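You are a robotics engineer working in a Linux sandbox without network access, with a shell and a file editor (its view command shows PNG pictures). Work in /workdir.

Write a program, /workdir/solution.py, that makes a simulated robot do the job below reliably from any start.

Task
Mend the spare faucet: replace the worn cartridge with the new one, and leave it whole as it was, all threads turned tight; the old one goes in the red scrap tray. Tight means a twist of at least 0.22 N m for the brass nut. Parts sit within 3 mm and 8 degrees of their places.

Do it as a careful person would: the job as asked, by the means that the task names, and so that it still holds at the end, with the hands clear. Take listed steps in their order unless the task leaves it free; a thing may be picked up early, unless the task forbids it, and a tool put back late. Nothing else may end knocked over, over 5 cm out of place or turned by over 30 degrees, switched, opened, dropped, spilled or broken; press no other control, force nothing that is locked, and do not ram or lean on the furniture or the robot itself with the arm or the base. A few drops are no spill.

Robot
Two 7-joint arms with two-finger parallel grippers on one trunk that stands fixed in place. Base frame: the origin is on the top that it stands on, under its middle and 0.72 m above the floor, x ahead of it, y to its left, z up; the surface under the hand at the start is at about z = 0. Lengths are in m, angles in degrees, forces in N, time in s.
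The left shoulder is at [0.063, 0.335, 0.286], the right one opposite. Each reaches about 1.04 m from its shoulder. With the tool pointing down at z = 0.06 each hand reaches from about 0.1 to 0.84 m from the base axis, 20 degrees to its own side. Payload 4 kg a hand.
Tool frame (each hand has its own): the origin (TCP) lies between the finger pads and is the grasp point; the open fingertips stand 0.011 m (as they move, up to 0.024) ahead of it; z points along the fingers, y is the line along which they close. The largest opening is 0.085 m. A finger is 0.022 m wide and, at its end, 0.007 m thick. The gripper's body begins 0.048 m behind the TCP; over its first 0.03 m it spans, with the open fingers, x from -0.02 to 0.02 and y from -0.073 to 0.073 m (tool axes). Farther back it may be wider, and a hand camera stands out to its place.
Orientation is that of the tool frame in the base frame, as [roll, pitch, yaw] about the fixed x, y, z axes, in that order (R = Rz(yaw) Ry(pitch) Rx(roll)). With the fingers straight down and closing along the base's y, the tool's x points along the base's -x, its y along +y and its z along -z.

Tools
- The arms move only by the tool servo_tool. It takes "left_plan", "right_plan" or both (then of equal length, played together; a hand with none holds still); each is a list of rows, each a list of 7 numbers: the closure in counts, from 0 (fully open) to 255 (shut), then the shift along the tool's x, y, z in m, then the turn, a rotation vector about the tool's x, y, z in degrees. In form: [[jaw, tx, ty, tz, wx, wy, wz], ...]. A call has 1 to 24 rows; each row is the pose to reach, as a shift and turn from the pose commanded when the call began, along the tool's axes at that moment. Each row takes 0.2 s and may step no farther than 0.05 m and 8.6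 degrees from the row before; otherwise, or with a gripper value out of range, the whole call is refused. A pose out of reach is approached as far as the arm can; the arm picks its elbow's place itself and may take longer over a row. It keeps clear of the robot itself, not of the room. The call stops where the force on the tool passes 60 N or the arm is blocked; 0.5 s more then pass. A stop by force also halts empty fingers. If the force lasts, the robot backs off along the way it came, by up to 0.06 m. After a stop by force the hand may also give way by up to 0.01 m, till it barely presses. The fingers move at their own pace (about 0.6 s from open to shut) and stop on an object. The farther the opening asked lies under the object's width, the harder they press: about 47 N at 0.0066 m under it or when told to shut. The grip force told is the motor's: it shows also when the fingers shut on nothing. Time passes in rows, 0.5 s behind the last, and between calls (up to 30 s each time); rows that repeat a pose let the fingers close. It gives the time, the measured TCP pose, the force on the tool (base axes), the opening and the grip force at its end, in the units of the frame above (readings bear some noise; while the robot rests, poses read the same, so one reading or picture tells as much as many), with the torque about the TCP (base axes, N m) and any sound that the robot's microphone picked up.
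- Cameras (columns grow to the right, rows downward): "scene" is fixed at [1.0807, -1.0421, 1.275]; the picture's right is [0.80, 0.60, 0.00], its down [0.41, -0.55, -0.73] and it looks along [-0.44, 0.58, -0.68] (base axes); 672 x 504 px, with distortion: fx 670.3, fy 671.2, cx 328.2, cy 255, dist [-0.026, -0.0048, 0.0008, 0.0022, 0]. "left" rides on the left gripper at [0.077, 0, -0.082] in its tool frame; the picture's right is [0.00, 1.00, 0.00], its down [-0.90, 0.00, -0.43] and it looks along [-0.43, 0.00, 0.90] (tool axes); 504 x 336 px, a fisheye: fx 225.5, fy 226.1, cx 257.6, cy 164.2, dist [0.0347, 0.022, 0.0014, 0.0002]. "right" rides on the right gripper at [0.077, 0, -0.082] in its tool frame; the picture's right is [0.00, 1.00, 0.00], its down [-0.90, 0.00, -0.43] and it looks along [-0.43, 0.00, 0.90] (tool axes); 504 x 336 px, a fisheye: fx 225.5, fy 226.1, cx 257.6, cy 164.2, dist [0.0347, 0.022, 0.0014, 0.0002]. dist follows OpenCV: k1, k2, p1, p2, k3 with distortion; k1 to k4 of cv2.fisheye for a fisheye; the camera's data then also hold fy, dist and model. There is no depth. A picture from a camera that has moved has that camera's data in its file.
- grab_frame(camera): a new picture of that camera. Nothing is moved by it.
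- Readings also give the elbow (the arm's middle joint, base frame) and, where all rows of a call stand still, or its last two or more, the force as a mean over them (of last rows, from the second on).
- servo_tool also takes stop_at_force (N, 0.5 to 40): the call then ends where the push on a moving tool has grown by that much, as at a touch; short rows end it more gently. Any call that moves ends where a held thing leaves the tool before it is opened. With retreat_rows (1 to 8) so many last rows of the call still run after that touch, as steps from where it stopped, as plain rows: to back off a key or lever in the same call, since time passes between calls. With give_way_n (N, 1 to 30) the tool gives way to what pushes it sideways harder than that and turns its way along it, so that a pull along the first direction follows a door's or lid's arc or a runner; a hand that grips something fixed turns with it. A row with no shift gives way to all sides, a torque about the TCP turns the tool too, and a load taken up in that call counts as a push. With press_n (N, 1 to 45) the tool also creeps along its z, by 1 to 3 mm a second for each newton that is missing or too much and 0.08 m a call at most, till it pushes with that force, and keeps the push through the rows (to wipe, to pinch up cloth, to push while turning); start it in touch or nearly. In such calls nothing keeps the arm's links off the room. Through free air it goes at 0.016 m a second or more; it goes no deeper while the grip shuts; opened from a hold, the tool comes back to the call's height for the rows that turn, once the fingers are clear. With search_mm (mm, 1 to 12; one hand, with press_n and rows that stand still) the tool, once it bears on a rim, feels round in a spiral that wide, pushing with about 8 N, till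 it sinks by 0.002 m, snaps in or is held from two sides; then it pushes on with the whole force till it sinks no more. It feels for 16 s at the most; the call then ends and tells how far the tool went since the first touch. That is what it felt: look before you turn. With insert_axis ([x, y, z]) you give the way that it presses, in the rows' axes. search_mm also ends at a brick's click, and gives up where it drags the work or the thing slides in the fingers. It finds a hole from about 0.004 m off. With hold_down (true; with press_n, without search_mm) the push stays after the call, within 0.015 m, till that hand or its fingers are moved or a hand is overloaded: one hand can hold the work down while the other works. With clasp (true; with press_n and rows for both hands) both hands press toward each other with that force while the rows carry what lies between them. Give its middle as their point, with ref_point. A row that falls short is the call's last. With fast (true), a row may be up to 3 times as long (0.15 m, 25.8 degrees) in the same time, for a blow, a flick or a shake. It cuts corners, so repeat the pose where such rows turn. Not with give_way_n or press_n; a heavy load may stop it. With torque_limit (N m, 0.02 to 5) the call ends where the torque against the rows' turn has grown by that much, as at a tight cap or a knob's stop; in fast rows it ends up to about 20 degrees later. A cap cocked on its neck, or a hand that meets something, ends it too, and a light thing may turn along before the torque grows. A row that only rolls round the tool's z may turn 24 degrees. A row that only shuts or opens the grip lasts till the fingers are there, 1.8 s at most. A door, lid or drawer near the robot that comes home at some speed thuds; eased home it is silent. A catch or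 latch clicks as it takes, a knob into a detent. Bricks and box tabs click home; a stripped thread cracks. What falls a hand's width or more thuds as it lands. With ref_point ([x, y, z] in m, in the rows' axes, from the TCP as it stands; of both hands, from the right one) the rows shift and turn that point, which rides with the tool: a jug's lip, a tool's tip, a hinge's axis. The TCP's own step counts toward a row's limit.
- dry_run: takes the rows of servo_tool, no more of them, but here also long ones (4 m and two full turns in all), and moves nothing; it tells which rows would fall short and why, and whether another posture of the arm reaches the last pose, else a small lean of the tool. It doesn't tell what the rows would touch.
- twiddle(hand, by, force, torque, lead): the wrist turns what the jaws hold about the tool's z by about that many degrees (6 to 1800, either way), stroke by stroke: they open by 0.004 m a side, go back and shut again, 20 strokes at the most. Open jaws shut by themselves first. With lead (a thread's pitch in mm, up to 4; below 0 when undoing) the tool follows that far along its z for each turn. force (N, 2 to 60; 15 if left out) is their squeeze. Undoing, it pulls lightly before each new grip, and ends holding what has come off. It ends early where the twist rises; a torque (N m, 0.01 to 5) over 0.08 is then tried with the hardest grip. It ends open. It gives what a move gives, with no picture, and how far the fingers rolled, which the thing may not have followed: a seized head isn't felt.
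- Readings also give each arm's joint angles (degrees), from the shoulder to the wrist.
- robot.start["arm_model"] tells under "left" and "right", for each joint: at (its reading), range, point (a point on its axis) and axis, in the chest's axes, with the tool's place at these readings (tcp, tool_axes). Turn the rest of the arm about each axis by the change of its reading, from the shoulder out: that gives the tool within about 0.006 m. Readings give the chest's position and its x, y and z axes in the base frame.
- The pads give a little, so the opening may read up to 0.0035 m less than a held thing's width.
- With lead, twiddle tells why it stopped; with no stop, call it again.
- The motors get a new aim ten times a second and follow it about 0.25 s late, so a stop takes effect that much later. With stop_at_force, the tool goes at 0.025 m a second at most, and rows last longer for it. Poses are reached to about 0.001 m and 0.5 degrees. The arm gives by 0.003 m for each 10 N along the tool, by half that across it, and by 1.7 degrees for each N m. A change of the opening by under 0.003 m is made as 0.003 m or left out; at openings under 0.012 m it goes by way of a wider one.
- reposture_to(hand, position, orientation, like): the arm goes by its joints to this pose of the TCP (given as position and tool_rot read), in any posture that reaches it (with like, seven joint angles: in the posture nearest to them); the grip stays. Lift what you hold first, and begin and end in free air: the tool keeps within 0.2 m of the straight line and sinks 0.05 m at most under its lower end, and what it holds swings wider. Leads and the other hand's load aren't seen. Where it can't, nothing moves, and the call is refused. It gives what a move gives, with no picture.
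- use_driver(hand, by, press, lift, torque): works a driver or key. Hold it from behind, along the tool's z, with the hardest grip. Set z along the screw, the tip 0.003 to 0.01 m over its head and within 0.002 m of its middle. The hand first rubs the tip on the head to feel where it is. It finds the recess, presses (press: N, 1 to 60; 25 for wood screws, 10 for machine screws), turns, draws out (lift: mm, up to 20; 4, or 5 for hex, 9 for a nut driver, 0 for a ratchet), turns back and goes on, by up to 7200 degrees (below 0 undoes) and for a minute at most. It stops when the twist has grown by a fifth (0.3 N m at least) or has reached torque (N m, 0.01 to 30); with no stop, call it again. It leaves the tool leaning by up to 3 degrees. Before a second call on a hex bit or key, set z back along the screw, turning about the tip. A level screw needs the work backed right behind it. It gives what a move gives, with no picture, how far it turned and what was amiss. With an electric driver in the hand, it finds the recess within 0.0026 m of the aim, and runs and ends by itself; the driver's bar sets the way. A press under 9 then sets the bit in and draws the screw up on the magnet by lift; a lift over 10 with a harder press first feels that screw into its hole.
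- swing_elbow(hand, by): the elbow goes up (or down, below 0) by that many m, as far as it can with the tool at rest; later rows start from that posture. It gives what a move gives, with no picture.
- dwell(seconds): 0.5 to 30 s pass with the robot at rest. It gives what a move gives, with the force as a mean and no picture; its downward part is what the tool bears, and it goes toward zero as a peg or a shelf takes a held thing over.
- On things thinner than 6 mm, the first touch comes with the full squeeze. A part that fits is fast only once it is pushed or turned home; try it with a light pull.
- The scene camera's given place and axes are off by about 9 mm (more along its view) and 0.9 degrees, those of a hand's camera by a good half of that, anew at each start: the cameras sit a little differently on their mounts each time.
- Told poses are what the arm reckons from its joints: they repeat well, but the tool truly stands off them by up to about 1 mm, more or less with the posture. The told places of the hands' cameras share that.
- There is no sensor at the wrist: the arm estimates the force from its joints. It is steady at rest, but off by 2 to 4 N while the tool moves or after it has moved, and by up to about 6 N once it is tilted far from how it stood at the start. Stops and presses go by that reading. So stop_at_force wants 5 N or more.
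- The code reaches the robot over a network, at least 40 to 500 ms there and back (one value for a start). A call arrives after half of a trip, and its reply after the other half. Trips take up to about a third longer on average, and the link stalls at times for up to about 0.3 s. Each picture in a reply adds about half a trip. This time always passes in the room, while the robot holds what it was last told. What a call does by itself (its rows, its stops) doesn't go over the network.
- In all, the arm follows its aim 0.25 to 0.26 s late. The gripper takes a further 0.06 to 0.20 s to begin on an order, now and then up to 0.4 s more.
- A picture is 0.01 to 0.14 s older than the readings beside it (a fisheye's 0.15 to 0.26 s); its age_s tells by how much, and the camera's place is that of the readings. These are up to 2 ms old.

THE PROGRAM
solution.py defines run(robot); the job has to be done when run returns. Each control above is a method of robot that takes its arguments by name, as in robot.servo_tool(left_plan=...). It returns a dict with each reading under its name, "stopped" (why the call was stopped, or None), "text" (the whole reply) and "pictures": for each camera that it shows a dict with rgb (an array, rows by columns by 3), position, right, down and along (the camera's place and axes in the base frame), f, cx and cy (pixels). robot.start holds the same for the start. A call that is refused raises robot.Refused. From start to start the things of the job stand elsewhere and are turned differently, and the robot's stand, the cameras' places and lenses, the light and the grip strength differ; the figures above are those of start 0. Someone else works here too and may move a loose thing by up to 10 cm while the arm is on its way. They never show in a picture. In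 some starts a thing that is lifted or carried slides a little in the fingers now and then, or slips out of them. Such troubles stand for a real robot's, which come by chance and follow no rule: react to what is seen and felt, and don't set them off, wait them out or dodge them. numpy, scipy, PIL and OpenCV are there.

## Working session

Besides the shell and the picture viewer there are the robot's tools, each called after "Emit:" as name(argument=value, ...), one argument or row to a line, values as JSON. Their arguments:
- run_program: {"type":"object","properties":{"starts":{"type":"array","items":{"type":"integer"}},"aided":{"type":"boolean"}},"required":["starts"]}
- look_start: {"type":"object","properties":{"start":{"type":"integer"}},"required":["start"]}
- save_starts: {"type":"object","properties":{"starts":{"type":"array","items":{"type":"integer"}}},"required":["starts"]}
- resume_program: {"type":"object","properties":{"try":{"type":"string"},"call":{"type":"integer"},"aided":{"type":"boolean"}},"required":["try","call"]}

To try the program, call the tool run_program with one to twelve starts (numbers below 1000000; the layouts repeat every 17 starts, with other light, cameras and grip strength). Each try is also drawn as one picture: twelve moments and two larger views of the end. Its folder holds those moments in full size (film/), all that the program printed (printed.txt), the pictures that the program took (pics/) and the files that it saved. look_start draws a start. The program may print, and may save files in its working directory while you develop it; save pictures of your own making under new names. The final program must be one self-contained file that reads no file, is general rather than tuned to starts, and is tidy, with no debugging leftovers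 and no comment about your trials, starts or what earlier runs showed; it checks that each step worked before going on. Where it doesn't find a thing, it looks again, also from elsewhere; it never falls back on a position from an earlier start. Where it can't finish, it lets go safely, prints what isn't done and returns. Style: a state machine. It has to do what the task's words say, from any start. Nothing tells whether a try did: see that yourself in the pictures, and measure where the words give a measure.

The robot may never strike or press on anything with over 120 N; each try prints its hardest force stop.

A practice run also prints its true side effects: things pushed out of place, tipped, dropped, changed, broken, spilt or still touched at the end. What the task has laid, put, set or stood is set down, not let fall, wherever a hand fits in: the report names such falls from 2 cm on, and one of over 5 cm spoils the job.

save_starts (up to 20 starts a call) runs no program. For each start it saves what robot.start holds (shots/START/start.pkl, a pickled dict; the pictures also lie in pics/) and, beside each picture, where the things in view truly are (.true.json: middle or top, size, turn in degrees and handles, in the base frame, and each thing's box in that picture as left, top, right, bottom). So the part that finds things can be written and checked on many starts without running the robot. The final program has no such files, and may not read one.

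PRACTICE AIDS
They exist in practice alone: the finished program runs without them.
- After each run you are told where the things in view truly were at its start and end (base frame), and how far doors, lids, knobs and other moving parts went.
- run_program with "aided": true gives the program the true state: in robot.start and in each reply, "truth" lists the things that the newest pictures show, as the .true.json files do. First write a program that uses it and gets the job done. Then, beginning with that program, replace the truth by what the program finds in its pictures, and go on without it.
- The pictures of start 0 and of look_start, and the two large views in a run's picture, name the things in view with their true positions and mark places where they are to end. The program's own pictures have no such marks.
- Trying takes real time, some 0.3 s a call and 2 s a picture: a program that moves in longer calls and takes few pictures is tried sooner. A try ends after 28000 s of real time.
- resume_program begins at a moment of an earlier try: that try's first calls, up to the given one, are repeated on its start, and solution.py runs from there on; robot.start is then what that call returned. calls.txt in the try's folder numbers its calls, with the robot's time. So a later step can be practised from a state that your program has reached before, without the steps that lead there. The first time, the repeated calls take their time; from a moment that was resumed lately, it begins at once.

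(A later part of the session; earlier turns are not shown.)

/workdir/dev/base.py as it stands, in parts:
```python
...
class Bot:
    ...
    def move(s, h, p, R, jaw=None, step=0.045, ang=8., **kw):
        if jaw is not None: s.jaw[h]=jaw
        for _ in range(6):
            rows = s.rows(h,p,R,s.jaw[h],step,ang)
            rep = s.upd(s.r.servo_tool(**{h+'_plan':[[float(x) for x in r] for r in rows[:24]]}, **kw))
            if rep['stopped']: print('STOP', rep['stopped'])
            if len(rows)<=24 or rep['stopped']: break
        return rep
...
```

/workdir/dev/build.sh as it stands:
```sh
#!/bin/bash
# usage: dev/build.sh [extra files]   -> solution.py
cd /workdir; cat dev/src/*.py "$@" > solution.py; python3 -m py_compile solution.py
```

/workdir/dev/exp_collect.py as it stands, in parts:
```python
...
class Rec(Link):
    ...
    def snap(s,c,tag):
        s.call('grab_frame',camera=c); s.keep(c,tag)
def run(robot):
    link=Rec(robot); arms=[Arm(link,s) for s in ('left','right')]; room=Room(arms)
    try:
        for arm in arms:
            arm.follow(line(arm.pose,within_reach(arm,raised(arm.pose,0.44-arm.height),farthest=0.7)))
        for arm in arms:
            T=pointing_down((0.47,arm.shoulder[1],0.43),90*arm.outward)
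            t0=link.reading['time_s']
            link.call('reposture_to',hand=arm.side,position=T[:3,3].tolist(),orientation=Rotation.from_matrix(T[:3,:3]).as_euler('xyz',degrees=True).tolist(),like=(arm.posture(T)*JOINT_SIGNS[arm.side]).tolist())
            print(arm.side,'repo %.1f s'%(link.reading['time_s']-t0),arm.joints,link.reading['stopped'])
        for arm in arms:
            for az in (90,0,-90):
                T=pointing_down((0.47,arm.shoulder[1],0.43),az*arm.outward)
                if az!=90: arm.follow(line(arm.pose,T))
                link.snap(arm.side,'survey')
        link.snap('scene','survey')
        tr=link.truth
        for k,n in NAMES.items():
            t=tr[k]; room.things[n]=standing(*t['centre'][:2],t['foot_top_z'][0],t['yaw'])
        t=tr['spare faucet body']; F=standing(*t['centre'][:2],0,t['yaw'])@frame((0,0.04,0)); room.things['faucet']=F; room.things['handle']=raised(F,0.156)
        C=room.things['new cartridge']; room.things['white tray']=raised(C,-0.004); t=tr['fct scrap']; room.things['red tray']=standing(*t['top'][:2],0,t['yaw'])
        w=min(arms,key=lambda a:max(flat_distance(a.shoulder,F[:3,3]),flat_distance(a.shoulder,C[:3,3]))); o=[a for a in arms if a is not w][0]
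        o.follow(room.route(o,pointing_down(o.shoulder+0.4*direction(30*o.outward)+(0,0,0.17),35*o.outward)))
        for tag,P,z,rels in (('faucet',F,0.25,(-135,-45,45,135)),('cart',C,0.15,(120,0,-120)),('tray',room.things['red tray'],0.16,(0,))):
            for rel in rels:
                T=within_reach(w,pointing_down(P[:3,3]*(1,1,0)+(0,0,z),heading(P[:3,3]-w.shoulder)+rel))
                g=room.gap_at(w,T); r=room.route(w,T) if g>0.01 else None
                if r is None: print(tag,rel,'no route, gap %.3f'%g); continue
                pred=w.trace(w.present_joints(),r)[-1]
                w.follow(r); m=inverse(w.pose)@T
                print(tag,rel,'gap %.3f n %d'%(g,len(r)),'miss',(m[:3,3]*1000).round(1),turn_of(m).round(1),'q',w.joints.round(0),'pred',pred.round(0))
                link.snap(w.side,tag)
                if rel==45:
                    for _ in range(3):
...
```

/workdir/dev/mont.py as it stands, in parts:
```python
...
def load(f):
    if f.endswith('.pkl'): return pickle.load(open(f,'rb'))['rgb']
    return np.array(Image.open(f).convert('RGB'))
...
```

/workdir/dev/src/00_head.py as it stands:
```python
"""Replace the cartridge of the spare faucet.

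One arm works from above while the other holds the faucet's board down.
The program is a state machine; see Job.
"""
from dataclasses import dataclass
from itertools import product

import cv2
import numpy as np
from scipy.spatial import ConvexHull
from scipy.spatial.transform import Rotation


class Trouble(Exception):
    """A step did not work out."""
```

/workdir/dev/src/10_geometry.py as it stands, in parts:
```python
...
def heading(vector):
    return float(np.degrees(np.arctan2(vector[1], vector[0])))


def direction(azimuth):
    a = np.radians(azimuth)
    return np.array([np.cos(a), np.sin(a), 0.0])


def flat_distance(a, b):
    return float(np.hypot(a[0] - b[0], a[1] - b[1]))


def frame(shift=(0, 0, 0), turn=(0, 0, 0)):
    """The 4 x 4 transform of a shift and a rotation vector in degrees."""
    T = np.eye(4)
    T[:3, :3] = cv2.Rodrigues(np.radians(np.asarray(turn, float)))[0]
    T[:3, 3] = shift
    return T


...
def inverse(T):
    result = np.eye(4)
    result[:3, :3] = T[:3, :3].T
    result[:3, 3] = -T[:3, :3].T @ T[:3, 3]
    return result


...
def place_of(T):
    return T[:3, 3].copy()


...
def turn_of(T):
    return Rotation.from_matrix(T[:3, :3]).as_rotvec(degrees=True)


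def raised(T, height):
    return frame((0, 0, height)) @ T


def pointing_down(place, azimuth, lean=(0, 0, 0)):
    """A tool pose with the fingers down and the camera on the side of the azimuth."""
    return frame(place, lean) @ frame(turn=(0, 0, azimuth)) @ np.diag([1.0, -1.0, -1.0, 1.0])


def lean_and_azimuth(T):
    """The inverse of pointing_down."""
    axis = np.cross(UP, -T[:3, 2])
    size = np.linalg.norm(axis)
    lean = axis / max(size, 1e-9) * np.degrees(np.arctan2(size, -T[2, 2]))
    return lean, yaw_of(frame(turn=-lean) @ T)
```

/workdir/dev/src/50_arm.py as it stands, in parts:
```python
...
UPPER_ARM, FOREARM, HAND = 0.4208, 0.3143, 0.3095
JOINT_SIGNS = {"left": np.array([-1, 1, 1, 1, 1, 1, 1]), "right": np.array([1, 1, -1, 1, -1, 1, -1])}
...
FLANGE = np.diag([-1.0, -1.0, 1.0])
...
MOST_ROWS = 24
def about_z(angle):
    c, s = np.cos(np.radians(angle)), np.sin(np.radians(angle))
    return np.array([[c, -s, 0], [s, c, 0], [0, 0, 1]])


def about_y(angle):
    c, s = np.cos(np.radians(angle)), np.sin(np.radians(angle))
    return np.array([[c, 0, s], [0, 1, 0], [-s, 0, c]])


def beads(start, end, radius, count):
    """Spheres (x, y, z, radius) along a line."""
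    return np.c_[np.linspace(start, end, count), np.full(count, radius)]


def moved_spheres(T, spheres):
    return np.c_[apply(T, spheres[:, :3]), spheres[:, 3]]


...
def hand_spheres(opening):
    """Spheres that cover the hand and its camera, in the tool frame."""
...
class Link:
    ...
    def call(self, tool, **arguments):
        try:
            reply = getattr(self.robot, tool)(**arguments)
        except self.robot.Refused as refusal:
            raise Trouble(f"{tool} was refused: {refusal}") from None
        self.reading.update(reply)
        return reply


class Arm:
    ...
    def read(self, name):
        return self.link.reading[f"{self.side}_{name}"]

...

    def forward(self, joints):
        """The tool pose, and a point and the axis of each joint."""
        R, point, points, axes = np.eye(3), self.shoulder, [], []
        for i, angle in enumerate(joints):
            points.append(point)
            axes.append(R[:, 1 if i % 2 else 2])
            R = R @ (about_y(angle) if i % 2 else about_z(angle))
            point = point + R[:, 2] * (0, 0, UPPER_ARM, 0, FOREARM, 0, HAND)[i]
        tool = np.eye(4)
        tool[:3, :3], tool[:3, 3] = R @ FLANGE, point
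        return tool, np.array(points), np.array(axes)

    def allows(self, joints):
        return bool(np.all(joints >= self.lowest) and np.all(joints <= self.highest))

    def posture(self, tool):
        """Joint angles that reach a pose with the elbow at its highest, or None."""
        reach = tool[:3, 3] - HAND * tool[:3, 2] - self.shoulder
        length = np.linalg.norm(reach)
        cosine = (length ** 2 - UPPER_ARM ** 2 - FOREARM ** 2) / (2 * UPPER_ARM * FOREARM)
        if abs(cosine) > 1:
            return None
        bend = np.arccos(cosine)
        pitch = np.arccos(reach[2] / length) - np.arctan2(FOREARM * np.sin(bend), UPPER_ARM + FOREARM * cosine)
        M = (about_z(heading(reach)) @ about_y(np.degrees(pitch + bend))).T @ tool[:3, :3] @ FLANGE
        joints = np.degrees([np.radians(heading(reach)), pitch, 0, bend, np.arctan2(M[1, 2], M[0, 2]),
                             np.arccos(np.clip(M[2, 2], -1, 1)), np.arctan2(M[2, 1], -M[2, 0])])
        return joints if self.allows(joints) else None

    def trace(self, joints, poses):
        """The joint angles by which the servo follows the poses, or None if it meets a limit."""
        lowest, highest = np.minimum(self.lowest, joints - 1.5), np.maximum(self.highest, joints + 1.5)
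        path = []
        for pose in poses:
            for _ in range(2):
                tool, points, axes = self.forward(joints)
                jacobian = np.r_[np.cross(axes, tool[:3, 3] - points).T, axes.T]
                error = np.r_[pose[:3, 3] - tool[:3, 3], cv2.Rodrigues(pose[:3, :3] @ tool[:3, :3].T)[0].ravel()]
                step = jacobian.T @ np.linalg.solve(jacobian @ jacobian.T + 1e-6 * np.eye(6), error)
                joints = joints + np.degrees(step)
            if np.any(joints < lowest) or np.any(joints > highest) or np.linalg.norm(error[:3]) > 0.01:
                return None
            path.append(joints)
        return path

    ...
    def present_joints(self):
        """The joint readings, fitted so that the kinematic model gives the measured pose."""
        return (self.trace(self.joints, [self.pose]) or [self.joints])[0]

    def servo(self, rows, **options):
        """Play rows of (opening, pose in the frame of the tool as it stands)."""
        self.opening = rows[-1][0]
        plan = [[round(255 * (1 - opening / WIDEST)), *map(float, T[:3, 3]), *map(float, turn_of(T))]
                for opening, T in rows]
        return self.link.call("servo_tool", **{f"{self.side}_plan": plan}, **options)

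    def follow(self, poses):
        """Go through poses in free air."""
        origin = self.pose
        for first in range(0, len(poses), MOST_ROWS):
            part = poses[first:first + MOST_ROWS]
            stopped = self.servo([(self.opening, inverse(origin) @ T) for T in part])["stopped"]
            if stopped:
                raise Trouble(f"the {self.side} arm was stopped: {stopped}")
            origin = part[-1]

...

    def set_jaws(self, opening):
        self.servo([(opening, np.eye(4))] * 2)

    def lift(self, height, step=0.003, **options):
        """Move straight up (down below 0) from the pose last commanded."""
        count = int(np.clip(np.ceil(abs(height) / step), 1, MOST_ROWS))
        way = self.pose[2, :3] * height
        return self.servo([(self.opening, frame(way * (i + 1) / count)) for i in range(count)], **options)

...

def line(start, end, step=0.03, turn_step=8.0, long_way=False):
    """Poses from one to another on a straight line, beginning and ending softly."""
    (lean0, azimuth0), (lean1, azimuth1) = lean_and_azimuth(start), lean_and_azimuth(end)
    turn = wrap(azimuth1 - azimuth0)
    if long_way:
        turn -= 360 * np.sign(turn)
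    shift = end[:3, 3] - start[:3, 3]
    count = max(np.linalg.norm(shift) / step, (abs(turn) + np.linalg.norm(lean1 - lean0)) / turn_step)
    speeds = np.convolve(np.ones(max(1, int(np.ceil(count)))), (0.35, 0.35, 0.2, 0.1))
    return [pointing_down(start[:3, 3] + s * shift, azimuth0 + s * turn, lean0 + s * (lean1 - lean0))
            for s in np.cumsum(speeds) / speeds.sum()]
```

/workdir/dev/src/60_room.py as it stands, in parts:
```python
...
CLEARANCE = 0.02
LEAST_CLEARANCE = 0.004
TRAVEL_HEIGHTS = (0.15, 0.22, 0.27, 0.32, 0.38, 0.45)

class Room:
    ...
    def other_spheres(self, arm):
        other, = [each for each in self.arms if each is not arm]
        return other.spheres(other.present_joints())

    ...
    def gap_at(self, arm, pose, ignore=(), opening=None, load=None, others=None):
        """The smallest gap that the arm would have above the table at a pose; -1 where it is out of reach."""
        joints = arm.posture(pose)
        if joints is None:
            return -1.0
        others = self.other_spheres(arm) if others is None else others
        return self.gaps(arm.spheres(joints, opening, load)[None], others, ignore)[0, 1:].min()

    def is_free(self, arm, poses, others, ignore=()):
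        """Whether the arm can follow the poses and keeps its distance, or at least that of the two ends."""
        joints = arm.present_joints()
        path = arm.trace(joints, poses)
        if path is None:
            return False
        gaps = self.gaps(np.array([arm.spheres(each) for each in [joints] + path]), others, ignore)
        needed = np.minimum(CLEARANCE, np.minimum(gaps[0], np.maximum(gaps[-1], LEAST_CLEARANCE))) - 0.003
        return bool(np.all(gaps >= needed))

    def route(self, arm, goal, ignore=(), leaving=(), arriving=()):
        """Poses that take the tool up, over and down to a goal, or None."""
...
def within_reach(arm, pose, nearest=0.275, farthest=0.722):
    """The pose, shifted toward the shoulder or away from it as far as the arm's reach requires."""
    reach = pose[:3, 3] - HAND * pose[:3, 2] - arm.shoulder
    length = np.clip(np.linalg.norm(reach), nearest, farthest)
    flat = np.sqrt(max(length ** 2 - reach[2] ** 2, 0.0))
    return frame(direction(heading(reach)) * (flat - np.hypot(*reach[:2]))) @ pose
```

Emit:
run_program(
  starts=[3],
  aided=true,
)

```text
start 3: the program ran to its end; ended at 70 s after 11 calls; force stops 0; side effects: none; picture: runs/024_start3/film.png
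truly, at the start (base frame, m): spare faucet body middle [0.631, -0.067, 0.066], turned -27.0 degrees; new cartridge middle [0.226, -0.117, 0.045], turned -6.0 degrees; chrome dome middle [0.649, -0.031, 0.143], turned -27.0 degrees; chrome handle middle [0.633, -0.062, 0.173], turned -27.0 degrees; fct scrap top [0.408, -0.14, 0.004], turned 99.0 degrees; faucet leaflet middle [0.461, 0.246, 0.133], turned 5.0 degrees; red scrap tray middle [0.408, -0.14, 0.018], turned 99.0 degrees; white spares tray middle [0.224, -0.117, 0.006], turned -6.0 degrees
truly, at the end (base frame, m): spare faucet body middle [0.631, -0.067, 0.066], turned -27.0 degrees; new cartridge middle [0.226, -0.117, 0.045], turned -6.0 degrees; chrome dome middle [0.649, -0.031, 0.143], turned -27.0 degrees; chrome handle middle [0.633, -0.062, 0.173], turned -27.0 degrees; fct scrap top [0.408, -0.14, 0.004], turned 99.0 degrees; white spares tray middle [0.224, -0.117, 0.006], turned -6.0 degrees; red scrap tray middle [0.408, -0.14, 0.018], turned 99.0 degrees; pine drawer box middle [0.63, 0.77, 0.179], turned 0.0 degrees; faucet leaflet middle [0.461, 0.246, 0.133], turned 5.0 degrees
0.0..11.0 dt 11.0 dq [  47.    0.   22.  -17.   -5.   16. -201.] q [ 24.  12.   2.  68.  -1. 100. -64.] like [ 25.  12.   0.  68.   0. 100. -65.] [ 0.4 -0.3 -0.2] None
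11.0..23.9 dt 12.9 dq [ 23.  -5. -87.  -6.  27. -13. 237.] q [-15.  21.  -0.  82.   0.  78. 104.] like [-15.  21.   0.  82.   0.  77. 105.] [-0.2  0.2 -0.3] None
23.9..34.2 dt 10.3 dq [  67.  -17.    7.   43.   -1.  -26. -185.] q [ 52.   4.   7. 125.  -0.  52. -81.] like [ 59.   3.   0. 125.   0.  51. -81.] [ 0.  -0.4  0.4] None
34.2..45.2 dt 11.0 dq [  6.  -0.  -6.   0.  -0.  -0. 200.] q [ 58.   3.   1. 125.  -0.  51. 119.] like [ 59.   3.   0. 125.   0.  51. 119.] [-0.1  0.  -0.4] None
45.2..46.2 dt 1.0 dq [-1.  1. -1. -1.  0.  0. -2.] q [ 57.   4.   0. 124.  -0.  52. 117.] like [ 57.   4.   0. 125.   0.  51. 117.] [0.5 0.3 0.4] None
46.2..47.8 dt 1.6 dq [ -5.   3.  -2.  -4.   0.   1. -12.] q [ 52.   7.  -2. 121.   0.  52. 105.] like [ 50.   7.   0. 121.   0.  52. 105.] [-0.5  0.5 -0.2] None
47.8..50.4 dt 2.6 dq [-32.  18.   0. -14.   1.  -4. -32.] q [ 20.  25.  -2. 107.   1.  49.  73.] like [ 18.  25.   0. 107.   0.  48.  73.] [-0.6  0.4 -0.5] None
50.4..55.0 dt 4.6 dq [  7.  32.   4. -81.  -3.  49. -45.] q [26. 56.  2. 26. -2. 98. 28.] like [27. 56.  0. 26.  0. 97. 27.] [ 0.1  0.  -0.7] None
55.0..62.0 dt 7.0 dq [   0.   -0.   -2.    1.    1.   -1. -120.] q [ 27.  56.   1.  27.  -1.  97. -93.] like [ 27.  56.   0.  26.   0.  97. -93.] [ 0.3  0.1 -0.3] None
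62.0..66.7 dt 4.7 dq [  0. -34.   2.  84.  -1. -50.   4.] q [ 27.  22.   3. 111.  -2.  46. -89.] like [ 29.  22.   0. 111.   0.  47. -91.] [-0.1  0.6 -0.3] None
66.7..70.2 dt 3.5 dq [ 44. -24.   6.  19.   2.   5.  49.] q [ 71.  -1.   9. 130.  -0.  51. -40.] like [ 80.  -2.   0. 130.   0.  51. -40.] [-0.3  0.1  0. ] None
time_s: 70.2
left_position: [0.4203, 0.4997, 0.4397]
left_tool_rot: [-179.9, 0.2, 90.2]
left_wrist_force: [0.3, -2.1, 1.7]
left_moment: [0.17, 0.06, 0.05]
left_grip_width: 0.0853
left_finger_force: 0.1
left_joint angles: [-23.7, 12.2, 2.6, 68.3, -0.7, 99.7, -64.1]
left_elbow: [0.1391, 0.3709, 0.697]
right_position: [0.0998, -0.0998, 0.2]
right_tool_rot: [179.8, 0.0, 119.9]
right_wrist_force: [-0.6, -0.2, 0.1]
right_moment: [0.21, -0.03, 0.1]
right_grip_width: 0.0853
right_finger_force: 0.1
right_joint angles: [71.1, -1.4, -8.8, 130.2, 0.0, 51.1, 40.1]
right_elbow: [0.061, -0.3429, 0.706]
chest position: [0.0001, -0.0, 0.2856]
chest axes: [[1.0, 0.0, 0.0], [0.0, 1.0, 0.0], [0.0, 0.0, 1.0]]
```

```bash
cd /workdir; python3 - <<'E'
import re
s=open('dev/src/50_arm.py').read()
a=s.index("    def forward(self, joints):"); b=s.index("    def allows(")
s=s[:a]+'''    def forward(self, joints):
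        """The elbow, the wrist and the tool pose at these joint angles."""
        upper = about_z(joints[0]) @ about_y(joints[1])
        fore = upper @ about_z(joints[2]) @ about_y(joints[3])
        hand = fore @ about_z(joints[4]) @ about_y(joints[5]) @ about_z(joints[6])
        elbow = self.shoulder + UPPER_ARM * upper[:, 2]
        wrist = elbow + FOREARM * fore[:, 2]
        tool = np.eye(4)
        tool[:3, :3], tool[:3, 3] = hand @ FLANGE, wrist + HAND * hand[:, 2]
        return elbow, wrist, tool

'''+s[b:]
a=s.index("    def allows("); b=s.index("    def posture(")
s=s[:a]+s[b:]
s=s.replace("return joints if self.allows(joints) else None","return joints if np.all(joints >= self.lowest) and np.all(joints <= self.highest) else None")
a=s.index("    def trace("); b=s.index("    def servo(")
s=s[:a]+'''    def within_reach(self, pose):
        """The pose, shifted toward the shoulder or away from it as far as the arm needs; None if that is no help."""
        away = pose[:3, 3] - self.shoulder
        way = direction(heading(away)) * np.sign(0.42 - np.hypot(*away[:2]))
        shifted = (frame(way * distance) @ pose for distance in np.arange(0, 0.2, 0.01))
        return next((T for T in shifted if self.posture(T) is not None), None)

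    def spheres(self, joints, opening=None, load=None):
        """Spheres that cover the arm beyond its shoulder, the hand and the load."""
        elbow, wrist, tool = self.forward(joints)
        hand = np.r_[hand_spheres(self.opening if opening is None else opening), self.load if load is None else load]
        return np.r_[beads(self.shoulder, elbow, 0.058, 8)[3:], [[*elbow, 0.07]], beads(elbow, wrist, 0.05, 7)[1:],
                     [[*wrist, 0.06]], moved_spheres(tool, hand)]

    def reposture(self, pose):
        """Go to a pose with all joints turning evenly, ending with the elbow up."""
        angles = Rotation.from_matrix(pose[:3, :3]).as_euler("xyz", degrees=True)
        like = self.posture(pose) * JOINT_SIGNS[self.side]
        self.unhindered(self.link.call("reposture_to", hand=self.side, position=pose[:3, 3].tolist(),
                                       orientation=angles.tolist(), like=like.tolist()))

    def unhindered(self, reply):
        if reply["stopped"]:
            raise Trouble(f"the {self.side} arm was stopped: {reply['stopped']}")

'''+s[b:]
a=s.index("    def follow("); b=s.index("    def set_jaws(")
s=s[:a]+'''    def glide(self, goal, step=0.025):
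        """Go to a pose near by on a straight line, beginning and ending softly."""
        way = inverse(self.pose) @ goal
        count = max(np.linalg.norm(way[:3, 3]) / step, np.linalg.norm(turn_of(way)) / 8.0, 1)
        speeds = np.convolve(np.ones(min(int(np.ceil(count)), MOST_ROWS - 3)), (0.35, 0.35, 0.2, 0.1))
        shares = np.cumsum(speeds) / speeds.sum()
        self.unhindered(self.servo([(self.opening, frame(way[:3, 3] * s, turn_of(way) * s)) for s in shares]))

    def settle(self, goal):
        """Go to a pose near by and take out what is left over."""
        for _ in range(4):
            miss = inverse(self.pose) @ goal
            if np.linalg.norm(miss[:3, 3]) < 0.0007 and np.linalg.norm(turn_of(miss)) < 0.45:
                return
            self.glide(goal, 0.01)

'''+s[b:]
s=s[:s.index("\n\ndef line(")]
open('dev/src/50_arm.py','w').write(s)

s=open('dev/src/10_geometry.py').read()
s=s[:s.index("\n\ndef lean_and_azimuth")]
open('dev/src/10_geometry.py','w').write(s)

s=open('dev/src/60_room.py').read()
s=s.replace("TRAVEL_HEIGHTS = (0.15, 0.22, 0.27, 0.32, 0.38, 0.45)","TRAVEL_HEIGHTS = (0.22, 0.27, 0.32, 0.38, 0.45)")
s=s.replace("other.spheres(other.present_joints())","other.spheres(other.joints)")
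s=s[:s.index("    def is_free(")]+'''    def is_free(self, arm, postures, others, ignore=()):
        """Whether the arm keeps its distance from posture to posture, or at least that of the two ends."""
        path = np.concatenate([np.linspace(a, b, 2 + int(np.abs((b - a) * JOINT_SWEEP).max()))
                               for a, b in zip(postures, postures[1:])])
        gaps = self.gaps(np.array([arm.spheres(joints) for joints in path]), others, ignore)
        needed = np.minimum(CLEARANCE, np.minimum(gaps[0], np.maximum(gaps[-1], LEAST_CLEARANCE))) - 0.003
        return bool(np.all(gaps >= needed))

    def routes(self, arm, goal, ignore=(), start=None, others=None):
        """Free ways up, over and down to a goal, the most direct first; each is a list of poses to stop at."""
        others = self.other_spheres(arm) if others is None else others
        joints = arm.joints if start is None else arm.posture(start)
        if joints is None or arm.posture(goal) is None:
            return
        for vias in self.detours(arm, arm.pose if start is None else start, goal):
            if all(T is not None for T in vias):
                stops = vias + [goal]
                if self.is_free(arm, [joints] + [arm.posture(T) for T in stops], others, ignore):
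                    yield stops

    @staticmethod
    def detours(arm, start, goal):
        span = flat_distance(start[:3, 3], goal[:3, 3])
        if span < 0.06:
            yield []
        ways = product(TRAVEL_HEIGHTS, (None, 0.0, 0.1, -0.1, 0.2, -0.2) if span > 0.1 else (None,))
        for z, bow in sorted(ways, key=lambda way: way[0] + (0 if way[1] is None else 0.02 + abs(way[1]))):
            ends = [arm.within_reach(raised(T, z - T[2, 3])) if z > T[2, 3] + 0.01 else T for T in (start, goal)]
            if any(T is None for T in ends):
                continue
            rise, descent = [[] if end is T else [end] for end, T in zip(ends, (start, goal))]
            if bow is None:
                yield rise + descent
                continue
            middle = (place_of(ends[0]) + place_of(ends[1])) / 2
            middle += bow * direction(heading(goal[:3, 3] - start[:3, 3]) + 90)
            for like in ends:
                yield rise + [arm.within_reach(frame(middle - place_of(like)) @ like)] + descent

    def travel(self, arm, goal, ignore=()):
        """Take the arm to a goal; where the robot turns a way down, try the next."""
        for attempt in range(4):
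            stops = next(islice(self.routes(arm, goal, ignore), attempt, None), None)
            if stops is None:
                break
            try:
                for pose in stops:
                    arm.reposture(pose)
                return
            except Refusal:
                continue
        raise Trouble(f"the {arm.side} arm has no free way")
'''
s=s.replace("LEAST_CLEARANCE = 0.004","LEAST_CLEARANCE = 0.004\nJOINT_SWEEP = np.array([0.5, 0.5, 0.3, 0.4, 0.15, 0.25, 0.1])")
open('dev/src/60_room.py','w').write(s)
s=open('dev/src/00_head.py').read()
s=s.replace("import product","import islice, product")+'''

class Refusal(Trouble):
    """The robot turned a call down and did not move."""
'''
open('dev/src/00_head.py','w').write(s)
s=open('dev/src/50_arm.py').read()
s=s.replace('raise Trouble(f"{tool} was refused','raise Refusal(f"{tool} was refused')
open('dev/src/50_arm.py','w').write(s)

s=open('dev/exp_collect.py').read()
a=s.index("        for arm in arms:\n            arm.follow"); b=s.index("        link.snap('scene'")
s=s[:a]+'''        for arm in arms:
            for az in (90,0,-90):
                arm.reposture(pointing_down((0.47,arm.shoulder[1],0.43),az*arm.outward))
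                link.snap(arm.side,'survey')
'''+s[b:]
s=s.replace("o.follow(room.route(o,pointing_down(o.shoulder+0.4*direction(30*o.outward)+(0,0,0.17),35*o.outward)))","room.travel(o,pointing_down(o.shoulder+0.4*direction(30*o.outward)+(0,0,0.17),-35*o.outward))")
a=s.index("                T=within_reach"); b=s.index("    finally")
s=s[:a]+'''                T=w.within_reach(pointing_down(P[:3,3]*(1,1,0)+(0,0,z),heading(P[:3,3]-w.shoulder)+rel))
                g=room.gap_at(w,T); r=next(room.routes(w,T),None) if g>0.01 else None
                if r is None: print(tag,rel,'no route, gap %.3f'%g); continue
                room.travel(w,T); m=inverse(w.pose)@T; e=w.forward(w.joints)[2][:3,3]-w.pose[:3,3]
                print(tag,rel,'gap %.3f n %d'%(g,len(r)),'miss',(m[:3,3]*1000).round(1),'fk',(e*1000).round(0),'q',w.joints.round(0))
                link.snap(w.side,tag)
        w.lift(0.05,0.02)
'''+s[b:]
open('dev/exp_collect.py','w').write(s)
E
rm -rf runs/022_*; dev/build.sh dev/exp_collect.py
```

```text
(no output)
```

Emit:
run_program(
  starts=[109,110,111,112,113,114,115,116],
  aided=true,
)

```text
start 109: the program ran to its end; ended at 102 s after 34 calls; force stops 0; side effects: none; picture: runs/025_start109/film.png
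truly, at the start (base frame, m): spare faucet body middle [0.334, 0.098, 0.066], turned 166.0 degrees; new cartridge middle [0.752, 0.124, 0.045], turned 159.0 degrees; chrome dome middle [0.325, 0.059, 0.143], turned 166.0 degrees; chrome handle middle [0.333, 0.094, 0.173], turned 166.0 degrees; fct scrap top [0.552, 0.144, 0.004], turned -33.0 degrees; faucet leaflet middle [0.552, -0.198, 0.133], turned 176.0 degrees; red scrap tray middle [0.552, 0.144, 0.018], turned -33.0 degrees
truly, at the end (base frame, m): spare faucet body middle [0.334, 0.098, 0.066], turned 166.0 degrees; new cartridge middle [0.752, 0.124, 0.045], turned 159.0 degrees; chrome dome middle [0.325, 0.059, 0.143], turned 166.0 degrees; chrome handle middle [0.333, 0.094, 0.173], turned 166.0 degrees; fct scrap top [0.552, 0.144, 0.004], turned -33.0 degrees; red scrap tray middle [0.552, 0.144, 0.018], turned -33.0 degrees; white spares tray middle [0.753, 0.123, 0.006], turned 159.0 degrees; faucet leaflet middle [0.552, -0.198, 0.133], turned 176.0 degrees; pine drawer box middle [0.27, -0.77, 0.179], turned 180.0 degrees
faucet -135 gap 0.047 n 1 miss [-0.1  0.3 -0.2] fk [ 2.  1. -0.] q [-44.  13.  -2. 103.   1.  64. 134.]
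faucet -45 gap 0.052 n 1 miss [0.1 0.2 0. ] fk [ 1.  1. -1.] q [-44.  13.  -2. 103.   0.  64.  45.]
faucet 45 gap 0.047 n 1 miss [-0.2  0.1  0.1] fk [ 1.  1. -0.] q [-45.  13.   0. 103.  -0.  64. -44.]
faucet 135 gap 0.052 n 1 miss [-0.1 -0.2 -0.2] fk [1. 2. 0.] q [ -48.   13.    3.  103.   -1.   64. -134.]
cart 120 gap 0.057 n 2 miss [-0.  -0.2  0.7] fk [-0.  2.  0.] q [ -17.   67.    3.   20.   -3.   92. -119.]
cart 0 gap 0.064 n 1 miss [-0.  -0.5  0.2] fk [1. 1. 0.] q [-16.  67.  -1.  21.   1.  92.  -0.]
cart -120 gap 0.057 n 1 miss [-0.2  0.2  0.3] fk [ 1.  1. -0.] q [-16.  67.  -1.  22.   1.  91. 120.]
tray 0 gap 0.064 n 3 miss [-0.3 -0.2 -0.2] fk [ 0.  2. -0.] q [-20.  37.  -0.  82.   0.  61.   0.]

start 110: the program ran to its end; ended at 96 s after 34 calls; force stops 0; side effects: none; picture: runs/025_start110/film.png
truly, at the start (base frame, m): spare faucet body middle [0.617, -0.032, 0.066], turned 6.0 degrees; new cartridge middle [0.204, -0.12, 0.045], turned -2.0 degrees; chrome dome middle [0.613, 0.008, 0.143], turned 6.0 degrees; chrome handle middle [0.617, -0.027, 0.173], turned 6.0 degrees; fct scrap top [0.338, -0.174, 0.004], turned -91.0 degrees; faucet leaflet middle [0.484, 0.227, 0.133], turned -3.0 degrees; red scrap tray middle [0.338, -0.174, 0.018], turned -91.0 degrees; white spares tray middle [0.202, -0.12, 0.006], turned -2.0 degrees
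truly, at the end (base frame, m): spare faucet body middle [0.617, -0.032, 0.066], turned 6.0 degrees; new cartridge middle [0.204, -0.12, 0.045], turned -2.0 degrees; chrome dome middle [0.613, 0.008, 0.143], turned 6.0 degrees; chrome handle middle [0.617, -0.027, 0.173], turned 6.0 degrees; fct scrap top [0.338, -0.174, 0.004], turned -91.0 degrees; red scrap tray middle [0.338, -0.174, 0.018], turned -91.0 degrees; white spares tray middle [0.202, -0.12, 0.006], turned -2.0 degrees; faucet leaflet middle [0.484, 0.227, 0.133], turned -3.0 degrees
truly, parts that move: first nail slides from 0 (shut) to 17 (open) mm: 0 at the start, 0 to 0 on the way, 0 at the end
faucet -135 gap 0.047 n 1 miss [-0.2  0.7 -0.4] fk [ 1.  2. -0.] q [-30.  51.  -2.  37.   2.  92. 134.]
faucet -45 gap 0.053 n 1 miss [-0.4 -0.4 -0.5] fk [ 1.  1. -0.] q [-30.  51.   1.  38.  -1.  92.  45.]
faucet 45 gap 0.047 n 1 miss [0.1 0.1 0.2] fk [0. 1. 0.] q [-30.  51.   1.  38.  -0.  91. -45.]
faucet 135 gap 0.053 n 1 miss [-0.1 -0.2  0.2] fk [-0.  1. -0.] q [ -31.   51.    2.   38.   -1.   91. -134.]
cart 120 gap 0.063 n 2 miss [-0.2  0.3 -0.6] fk [ 1.  0. -0.] q [ -72.   31.    0.   95.   -0.   54. -120.]
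cart 0 gap 0.063 n 1 miss [-0.1  0.5 -0.3] fk [ 2.  1. -1.] q [-71.  32.  -2.  95.   1.  54.  -1.]
cart -120 gap 0.063 n 1 miss [-0.4  0.1 -0.3] fk [ 1. -0.  1.] q [-72.  31.  -1.  95.   0.  54. 120.]
tray 0 gap 0.064 n 3 miss [-0.2 -0.5 -0.4] fk [ 2.  1. -0.] q [-60.  43.  -1.  70.   0.  67.   0.]

start 111: the program ran to its end; ended at 108 s after 34 calls; force stops 0; side effects: none; picture: runs/025_start111/film.png
truly, at the start (base frame, m): spare faucet body middle [0.266, -0.196, 0.066], turned -67.0 degrees; new cartridge middle [0.186, 0.199, 0.045], turned -120.0 degrees; chrome dome middle [0.303, -0.18, 0.143], turned -67.0 degrees; chrome handle middle [0.27, -0.194, 0.173], turned -67.0 degrees; fct scrap top [0.186, 0.023, 0.004], turned -161.0 degrees; faucet leaflet middle [0.566, -0.052, 0.133], turned -96.0 degrees
truly, at the end (base frame, m): spare faucet body middle [0.266, -0.196, 0.066], turned -67.0 degrees; new cartridge middle [0.186, 0.199, 0.045], turned -120.0 degrees; chrome dome middle [0.303, -0.18, 0.143], turned -67.0 degrees; fct scrap top [0.186, 0.023, 0.004], turned -161.0 degrees; red scrap tray middle [0.186, 0.023, 0.018], turned -161.0 degrees; white spares tray middle [0.187, 0.2, 0.006], turned -120.0 degrees; faucet leaflet middle [0.566, -0.052, 0.133], turned -96.0 degrees
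faucet -135 gap 0.049 n 1 miss [-0.  -0.   0.4] fk [ 1. -1.  0.] q [ 31.   1.   0. 117.  -0.  62. 134.]
faucet -45 gap 0.050 n 1 miss [-0.1  0.4 -0.3] fk [ 1. -1. -0.] q [ 29.   1.   3. 117.  -0.  62.  44.]
faucet 45 gap 0.049 n 1 miss [-0.5 -0.1  0. ] fk [ 1. -1. -0.] q [ 27.   1.   5. 117.  -0.  62. -45.]
faucet 135 gap 0.050 n 1 miss [-0.1 -0.4 -0.5] fk [ 2. -1.  0.] q [  24.    1.    7.  117.   -0.   62. -134.]
cart 120 gap 0.054 n 2 miss [-0.2  0.4 -0.7] fk [ 1. -1.  1.] q [  77.   40.   -1.   79.    1.   62. -121.]
cart 0 gap 0.051 n 1 miss [-0.1  0.2 -0.2] fk [ 2. -0.  0.] q [76. 40.  0. 79. -0. 62. -0.]
cart -120 gap 0.049 n 1 miss [ 0.1 -0.1 -0.3] fk [ 1. -1.  0.] q [ 77.  39.  -1.  79.   1.  61. 119.]
tray 0 gap 0.064 n 3 miss [ 0.2  0.2 -0.5] fk [ 1.  0. -0.] q [ 68.  20.   3. 113.  -1.  47.   1.]

start 112: the program ran to its end; ended at 119 s after 34 calls; force stops 0; side effects: none; picture: runs/025_start112/film.png
truly, at the start (base frame, m): spare faucet body middle [0.691, -0.137, 0.066], turned -12.0 degrees; new cartridge middle [0.204, -0.114, 0.045], turned 1.0 degrees; chrome dome middle [0.699, -0.098, 0.143], turned -12.0 degrees; chrome handle middle [0.692, -0.132, 0.173], turned -12.0 degrees; fct scrap top [0.362, -0.125, 0.004], turned 119.0 degrees; faucet leaflet middle [0.497, 0.192, 0.133], turned -18.0 degrees; red scrap tray middle [0.362, -0.125, 0.018], turned 119.0 degrees
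truly, at the end (base frame, m): spare faucet body middle [0.691, -0.137, 0.066], turned -12.0 degrees; new cartridge middle [0.204, -0.114, 0.045], turned 1.0 degrees; chrome dome middle [0.699, -0.098, 0.143], turned -12.0 degrees; chrome handle middle [0.692, -0.132, 0.173], turned -12.0 degrees; fct scrap top [0.362, -0.125, 0.004], turned 119.0 degrees; red scrap tray middle [0.362, -0.125, 0.018], turned 119.0 degrees; white spares tray middle [0.203, -0.114, 0.006], turned 1.0 degrees; faucet leaflet middle [0.497, 0.192, 0.133], turned -18.0 degrees; pine drawer box middle [0.63, 0.77, 0.179], turned 0.0 degrees
truly, parts that move: first nail slides from 0 (shut) to 17 (open) mm: 0 at the start, 0 to 0 on the way, 0 at the end
faucet -135 gap 0.050 n 1 miss [ 0.2  0.1 -0.2] fk [ 0. -2.  0.] q [ 20.  59.  -4.  20.   4. 101. 134.]
faucet -45 gap 0.048 n 1 miss [ 0.3  0.1 -0.1] fk [ 0. -1. -0.] q [ 20.  59.   0.  20.  -0. 101.  45.]
faucet 45 gap 0.050 n 1 miss [-0.2  0.1 -0.2] fk [ 1. -2. -1.] q [ 20.  59.   1.  20.  -1. 100. -45.]
faucet 135 gap 0.048 n 1 miss [-0.4 -0.  -0.3] fk [ 1. -1.  0.] q [  20.   59.    2.   21.   -1.  100. -135.]
cart 120 gap 0.063 n 2 miss [-0.6  0.  -0.4] fk [ 2.  0. -0.] q [  51.    8.    6.  132.   -1.   39. -118.]
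cart 0 gap 0.063 n 1 miss [ 0.2  0.3 -0.1] fk [ 1. -0. -0.] q [ 55.   8.   2. 132.  -0.  39.   0.]
cart -120 gap 0.063 n 1 miss [-0.5  0.2 -0.7] fk [ 1. -1.  0.] q [ 57.   8.  -1. 133.   1.  39. 119.]
tray 0 gap 0.064 n 3 miss [ 0.  -0.2  0.1] fk [ 1. -1. -0.] q [ 34.  19.  -0. 114.   0.  47.  -0.]

start 113: the program ran to its end; ended at 113 s after 34 calls; force stops 0; side effects: none; picture: runs/025_start113/film.png
truly, at the start (base frame, m): spare faucet body middle [0.597, -0.125, 0.066], turned 41.0 degrees; new cartridge middle [0.173, -0.121, 0.045], turned -17.0 degrees; chrome dome middle [0.571, -0.094, 0.143], turned 41.0 degrees; chrome handle middle [0.594, -0.121, 0.173], turned 41.0 degrees; fct scrap top [0.331, -0.04, 0.004], turned 76.0 degrees; faucet leaflet middle [0.491, 0.223, 0.133], turned 6.0 degrees; red scrap tray middle [0.331, -0.04, 0.018], turned 76.0 degrees; white spares tray middle [0.172, -0.121, 0.006], turned -17.0 degrees
truly, at the end (base frame, m): spare faucet body middle [0.597, -0.125, 0.066], turned 41.0 degrees; new cartridge middle [0.173, -0.121, 0.045], turned -17.0 degrees; chrome dome middle [0.571, -0.094, 0.143], turned 41.0 degrees; chrome handle middle [0.594, -0.121, 0.173], turned 41.0 degrees; fct scrap top [0.331, -0.04, 0.004], turned 76.0 degrees; red scrap tray middle [0.331, -0.04, 0.018], turned 76.0 degrees; white spares tray middle [0.172, -0.121, 0.006], turned -17.0 degrees; faucet leaflet middle [0.491, 0.223, 0.133], turned 6.0 degrees; pine drawer box middle [0.58, 0.77, 0.179], turned 0.0 degrees
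truly, parts that move: first nail slides from 0 (shut) to 17 (open) mm: 0 at the start, 0 to 0 on the way, 0 at the end
faucet -135 gap 0.048 n 1 miss [ 0.4  0.2 -0.2] fk [-0. -1.  1.] q [ 26.  37.  -3.  64.   2.  79. 133.]
faucet -45 gap 0.051 n 1 miss [ 0.  -0.1 -0. ] fk [ 0. -1. -1.] q [24. 37.  0. 64. -0. 79. 45.]
faucet 45 gap 0.048 n 1 miss [-0.  -0.  -0.1] fk [ 1. -1. -0.] q [ 24.  37.   2.  64.  -2.  78. -44.]
faucet 135 gap 0.051 n 1 miss [ 0.2  0.1 -0.2] fk [ 0. -1. -1.] q [  23.   37.    3.   64.   -2.   78. -134.]
cart 120 gap 0.063 n 2 miss [-0.2  0.4 -0.2] fk [ 2.  1. -0.] q [  54.    6.    8.  136.   -2.   39. -118.]
cart 0 gap 0.063 n 1 miss [ 0.3 -0.4 -0.1] fk [ 1. -1. -0.] q [ 62.   6.  -2. 136.   0.  39.  -1.]
cart -120 gap 0.063 n 1 miss [-0.1 -0.2 -0.1] fk [ 1. -2.  0.] q [ 66.   5.  -5. 136.   1.  39. 119.]
tray 0 gap 0.064 n 3 miss [-0.1 -0.5  0.1] fk [ 1. -1. -0.] q [ 45.  22.   2. 108.  -1.  49.   0.]

start 114: the program ran to its end; ended at 116 s after 34 calls; force stops 0; side effects: none; picture: runs/025_start114/film.png
truly, at the start (base frame, m): spare faucet body middle [0.675, -0.105, 0.066], turned 3.0 degrees; new cartridge middle [0.142, -0.111, 0.045], turned -1.0 degrees; chrome dome middle [0.672, -0.065, 0.143], turned 3.0 degrees; chrome handle middle [0.675, -0.1, 0.173], turned 3.0 degrees; fct scrap top [0.311, -0.075, 0.004], turned 121.0 degrees; faucet leaflet middle [0.437, 0.158, 0.133], turned 4.0 degrees; red scrap tray middle [0.311, -0.075, 0.018], turned 121.0 degrees
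truly, at the end (base frame, m): spare faucet body middle [0.675, -0.105, 0.066], turned 3.0 degrees; new cartridge middle [0.142, -0.111, 0.045], turned -1.0 degrees; chrome dome middle [0.672, -0.065, 0.143], turned 3.0 degrees; chrome handle middle [0.675, -0.1, 0.173], turned 3.0 degrees; fct scrap top [0.311, -0.075, 0.004], turned 121.0 degrees; red scrap tray middle [0.311, -0.075, 0.018], turned 121.0 degrees; white spares tray middle [0.141, -0.111, 0.006], turned -1.0 degrees; faucet leaflet middle [0.437, 0.158, 0.133], turned 4.0 degrees; pine drawer box middle [0.58, 0.77, 0.179], turned 0.0 degrees
truly, parts that move: first nail slides from 0 (shut) to 17 (open) mm: 0 at the start, 0 to 0 on the way, 0 at the end
faucet -135 gap 0.051 n 1 miss [-0.4 -0.5  0.2] fk [ 1. -2.  1.] q [ 24.  58.  -3.  22.   2. 100. 134.]
faucet -45 gap 0.048 n 1 miss [ 0.2 -0.1  0.5] fk [ 1. -1.  0.] q [ 23.  58.   2.  22.  -2. 100.  45.]
faucet 45 gap 0.051 n 1 miss [ 0.   0.5 -0.1] fk [ 1. -1.  1.] q [ 23.  58.   0.  22.  -0.  99. -45.]
faucet 135 gap 0.048 n 1 miss [-0.2  0.1  0.1] fk [ 1. -1.  0.] q [  23.   58.    3.   22.   -3.  100. -134.]
cart 120 gap 0.063 n 2 miss [ 0.1  0.5 -0.3] fk [ 1. -0.  0.] q [  70.    5.   -2.  136.    0.   39. -121.]
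cart 0 gap 0.060 n 1 miss [ 0.1 -0.3 -0.1] fk [ 1. -1.  0.] q [ 71.   5.  -2. 136.   0.  39.  -0.]
cart -120 gap 0.063 n 1 miss [-0.3  0.2  0.2] fk [ 1. -1.  0.] q [ 72.   5.  -3. 136.   0.  39. 119.]
tray 0 gap 0.064 n 3 miss [ 0.1  0.2 -0.3] fk [ 1. -1.  1.] q [ 43.  18.   3. 115.  -1.  47.   1.]

start 115: the program ran to its end; ended at 100 s after 34 calls; force stops 0; side effects: none; picture: runs/025_start115/film.png
truly, at the start (base frame, m): spare faucet body middle [0.252, 0.062, 0.066], turned 148.0 degrees; new cartridge middle [0.7, 0.12, 0.045], turned 156.0 degrees; chrome dome middle [0.231, 0.028, 0.143], turned 148.0 degrees; chrome handle middle [0.25, 0.058, 0.173], turned 148.0 degrees; fct scrap top [0.512, 0.142, 0.004], turned 77.0 degrees; faucet leaflet middle [0.513, -0.23, 0.133], turned 166.0 degrees; red scrap tray middle [0.512, 0.142, 0.018], turned 77.0 degrees
truly, at the end (base frame, m): spare faucet body middle [0.252, 0.062, 0.066], turned 148.0 degrees; new cartridge middle [0.7, 0.12, 0.045], turned 156.0 degrees; chrome dome middle [0.231, 0.028, 0.143], turned 148.0 degrees; chrome handle middle [0.25, 0.058, 0.173], turned 148.0 degrees; fct scrap top [0.512, 0.142, 0.004], turned 77.0 degrees; red scrap tray middle [0.512, 0.142, 0.018], turned 77.0 degrees; white spares tray middle [0.702, 0.119, 0.006], turned 156.0 degrees; faucet leaflet middle [0.513, -0.23, 0.133], turned 166.0 degrees; pine drawer box middle [0.27, -0.77, 0.179], turned 180.0 degrees
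faucet -135 gap 0.047 n 1 miss [-0.2  0.1 -0.7] fk [ 2. -0. -0.] q [-56.  10.  -5. 108.   1.  63. 134.]
faucet -45 gap 0.052 n 1 miss [-0.1  0.  -0.5] fk [2. 1. 0.] q [-58.   9.  -2. 108.   0.  63.  45.]
faucet 45 gap 0.047 n 1 miss [0.1 0.2 0.2] fk [1. 0. 1.] q [-62.   9.   2. 108.  -0.  63. -44.]
faucet 135 gap 0.052 n 1 miss [-0.1 -0.3 -0.5] fk [1. 1. 0.] q [ -62.    9.    2.  108.   -0.   63. -134.]
cart 120 gap 0.063 n 2 miss [-0.3 -0.3  0.4] fk [0. 1. 0.] q [ -18.   59.    1.   38.   -1.   83. -119.]
cart 0 gap 0.063 n 1 miss [0.1 0.2 0.3] fk [ 1.  1. -0.] q [-18.  59.  -2.  38.   2.  82.  -1.]
cart -120 gap 0.063 n 1 miss [ 0.1 -0.1  0.4] fk [ 1.  1. -0.] q [-18.  59.   0.  38.  -0.  82. 120.]
tray 0 gap 0.064 n 3 miss [-0.  -0.3 -0.3] fk [1. 1. 1.] q [-22.  32.  -0.  91.   0.  57.   0.]

start 116: the program ran to its end; ended at 116 s after 36 calls; force stops 0; side effects: none; picture: runs/025_start116/film.png
truly, at the start (base frame, m): spare faucet body middle [0.396, -0.493, 0.066], turned -69.0 degrees; new cartridge middle [0.064, -0.106, 0.045], turned -44.0 degrees; chrome dome middle [0.433, -0.479, 0.143], turned -69.0 degrees; chrome handle middle [0.4, -0.492, 0.173], turned -69.0 degrees; fct scrap top [0.23, -0.183, 0.004], turned -62.0 degrees; faucet leaflet middle [0.402, 0.047, 0.133], turned -52.0 degrees; red scrap tray middle [0.23, -0.183, 0.018], turned -62.0 degrees
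truly, at the end (base frame, m): spare faucet body middle [0.396, -0.493, 0.066], turned -69.0 degrees; new cartridge middle [0.064, -0.106, 0.045], turned -44.0 degrees; chrome dome middle [0.433, -0.479, 0.143], turned -69.0 degrees; chrome handle middle [0.4, -0.492, 0.173], turned -69.0 degrees; fct scrap top [0.23, -0.183, 0.004], turned -62.0 degrees; red scrap tray middle [0.23, -0.183, 0.018], turned -62.0 degrees; white spares tray middle [0.063, -0.105, 0.006], turned -44.0 degrees; faucet leaflet middle [0.402, 0.047, 0.133], turned -52.0 degrees; screwdriver bit middle [0.52, 0.654, 0.161], turned to 0.0 degrees (shut 0.0, open 360.0); cordless screwdriver middle [0.449, 0.725, 0.161], turned -45.0 degrees; sanding block middle [0.544, 0.757, 0.155], turned 135.0 degrees
truly, parts that move: screwdriver bit turns from 0 (shut) to 360 (open) degrees: 0 at the start, 0 to 0 on the way, 0 at the end
faucet -135 gap 0.053 n 1 miss [-0.2  0.3  0.2] fk [-0. -1.  0.] q [-21.  16.  -1.  98.   0.  66. 134.]
faucet -45 gap 0.047 n 1 miss [-0.2 -0.  -0.5] fk [-1. -1. -0.] q [-22.  16.   1.  99.  -0.  65.  45.]
faucet 45 gap 0.053 n 1 miss [ 0.1 -0.  -0.3] fk [-0. -1.  0.] q [-22.  16.   0.  99.  -0.  65. -45.]
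faucet 135 gap 0.047 n 1 miss [ 0.1  0.  -0.1] fk [-1. -1.  0.] q [ -23.   16.    1.   99.   -0.   65. -135.]
cart 120 gap 0.028 n 2 miss [0.2 0.  0.4] fk [ 2.  1. -0.] q [  81.    4.    8.  137.   -1.   39. -118.]
cart 0 gap 0.043 n 3 miss [ 0.   0.3 -0.7] fk [2. 2. 0.] q [ 81.   4.   8. 137.  -1.  38.   1.]
cart -120 gap 0.034 n 1 miss [-0.2  0.3  0.1] fk [1. 0. 0.] q [ 86.   4.   2. 138.  -0.  39. 119.]
tray 0 gap 0.064 n 3 miss [ 0.  -0.4 -0.2] fk [ 0. -1.  0.] q [ 40.   2.   0. 136.  -0.  41.  -0.]
```

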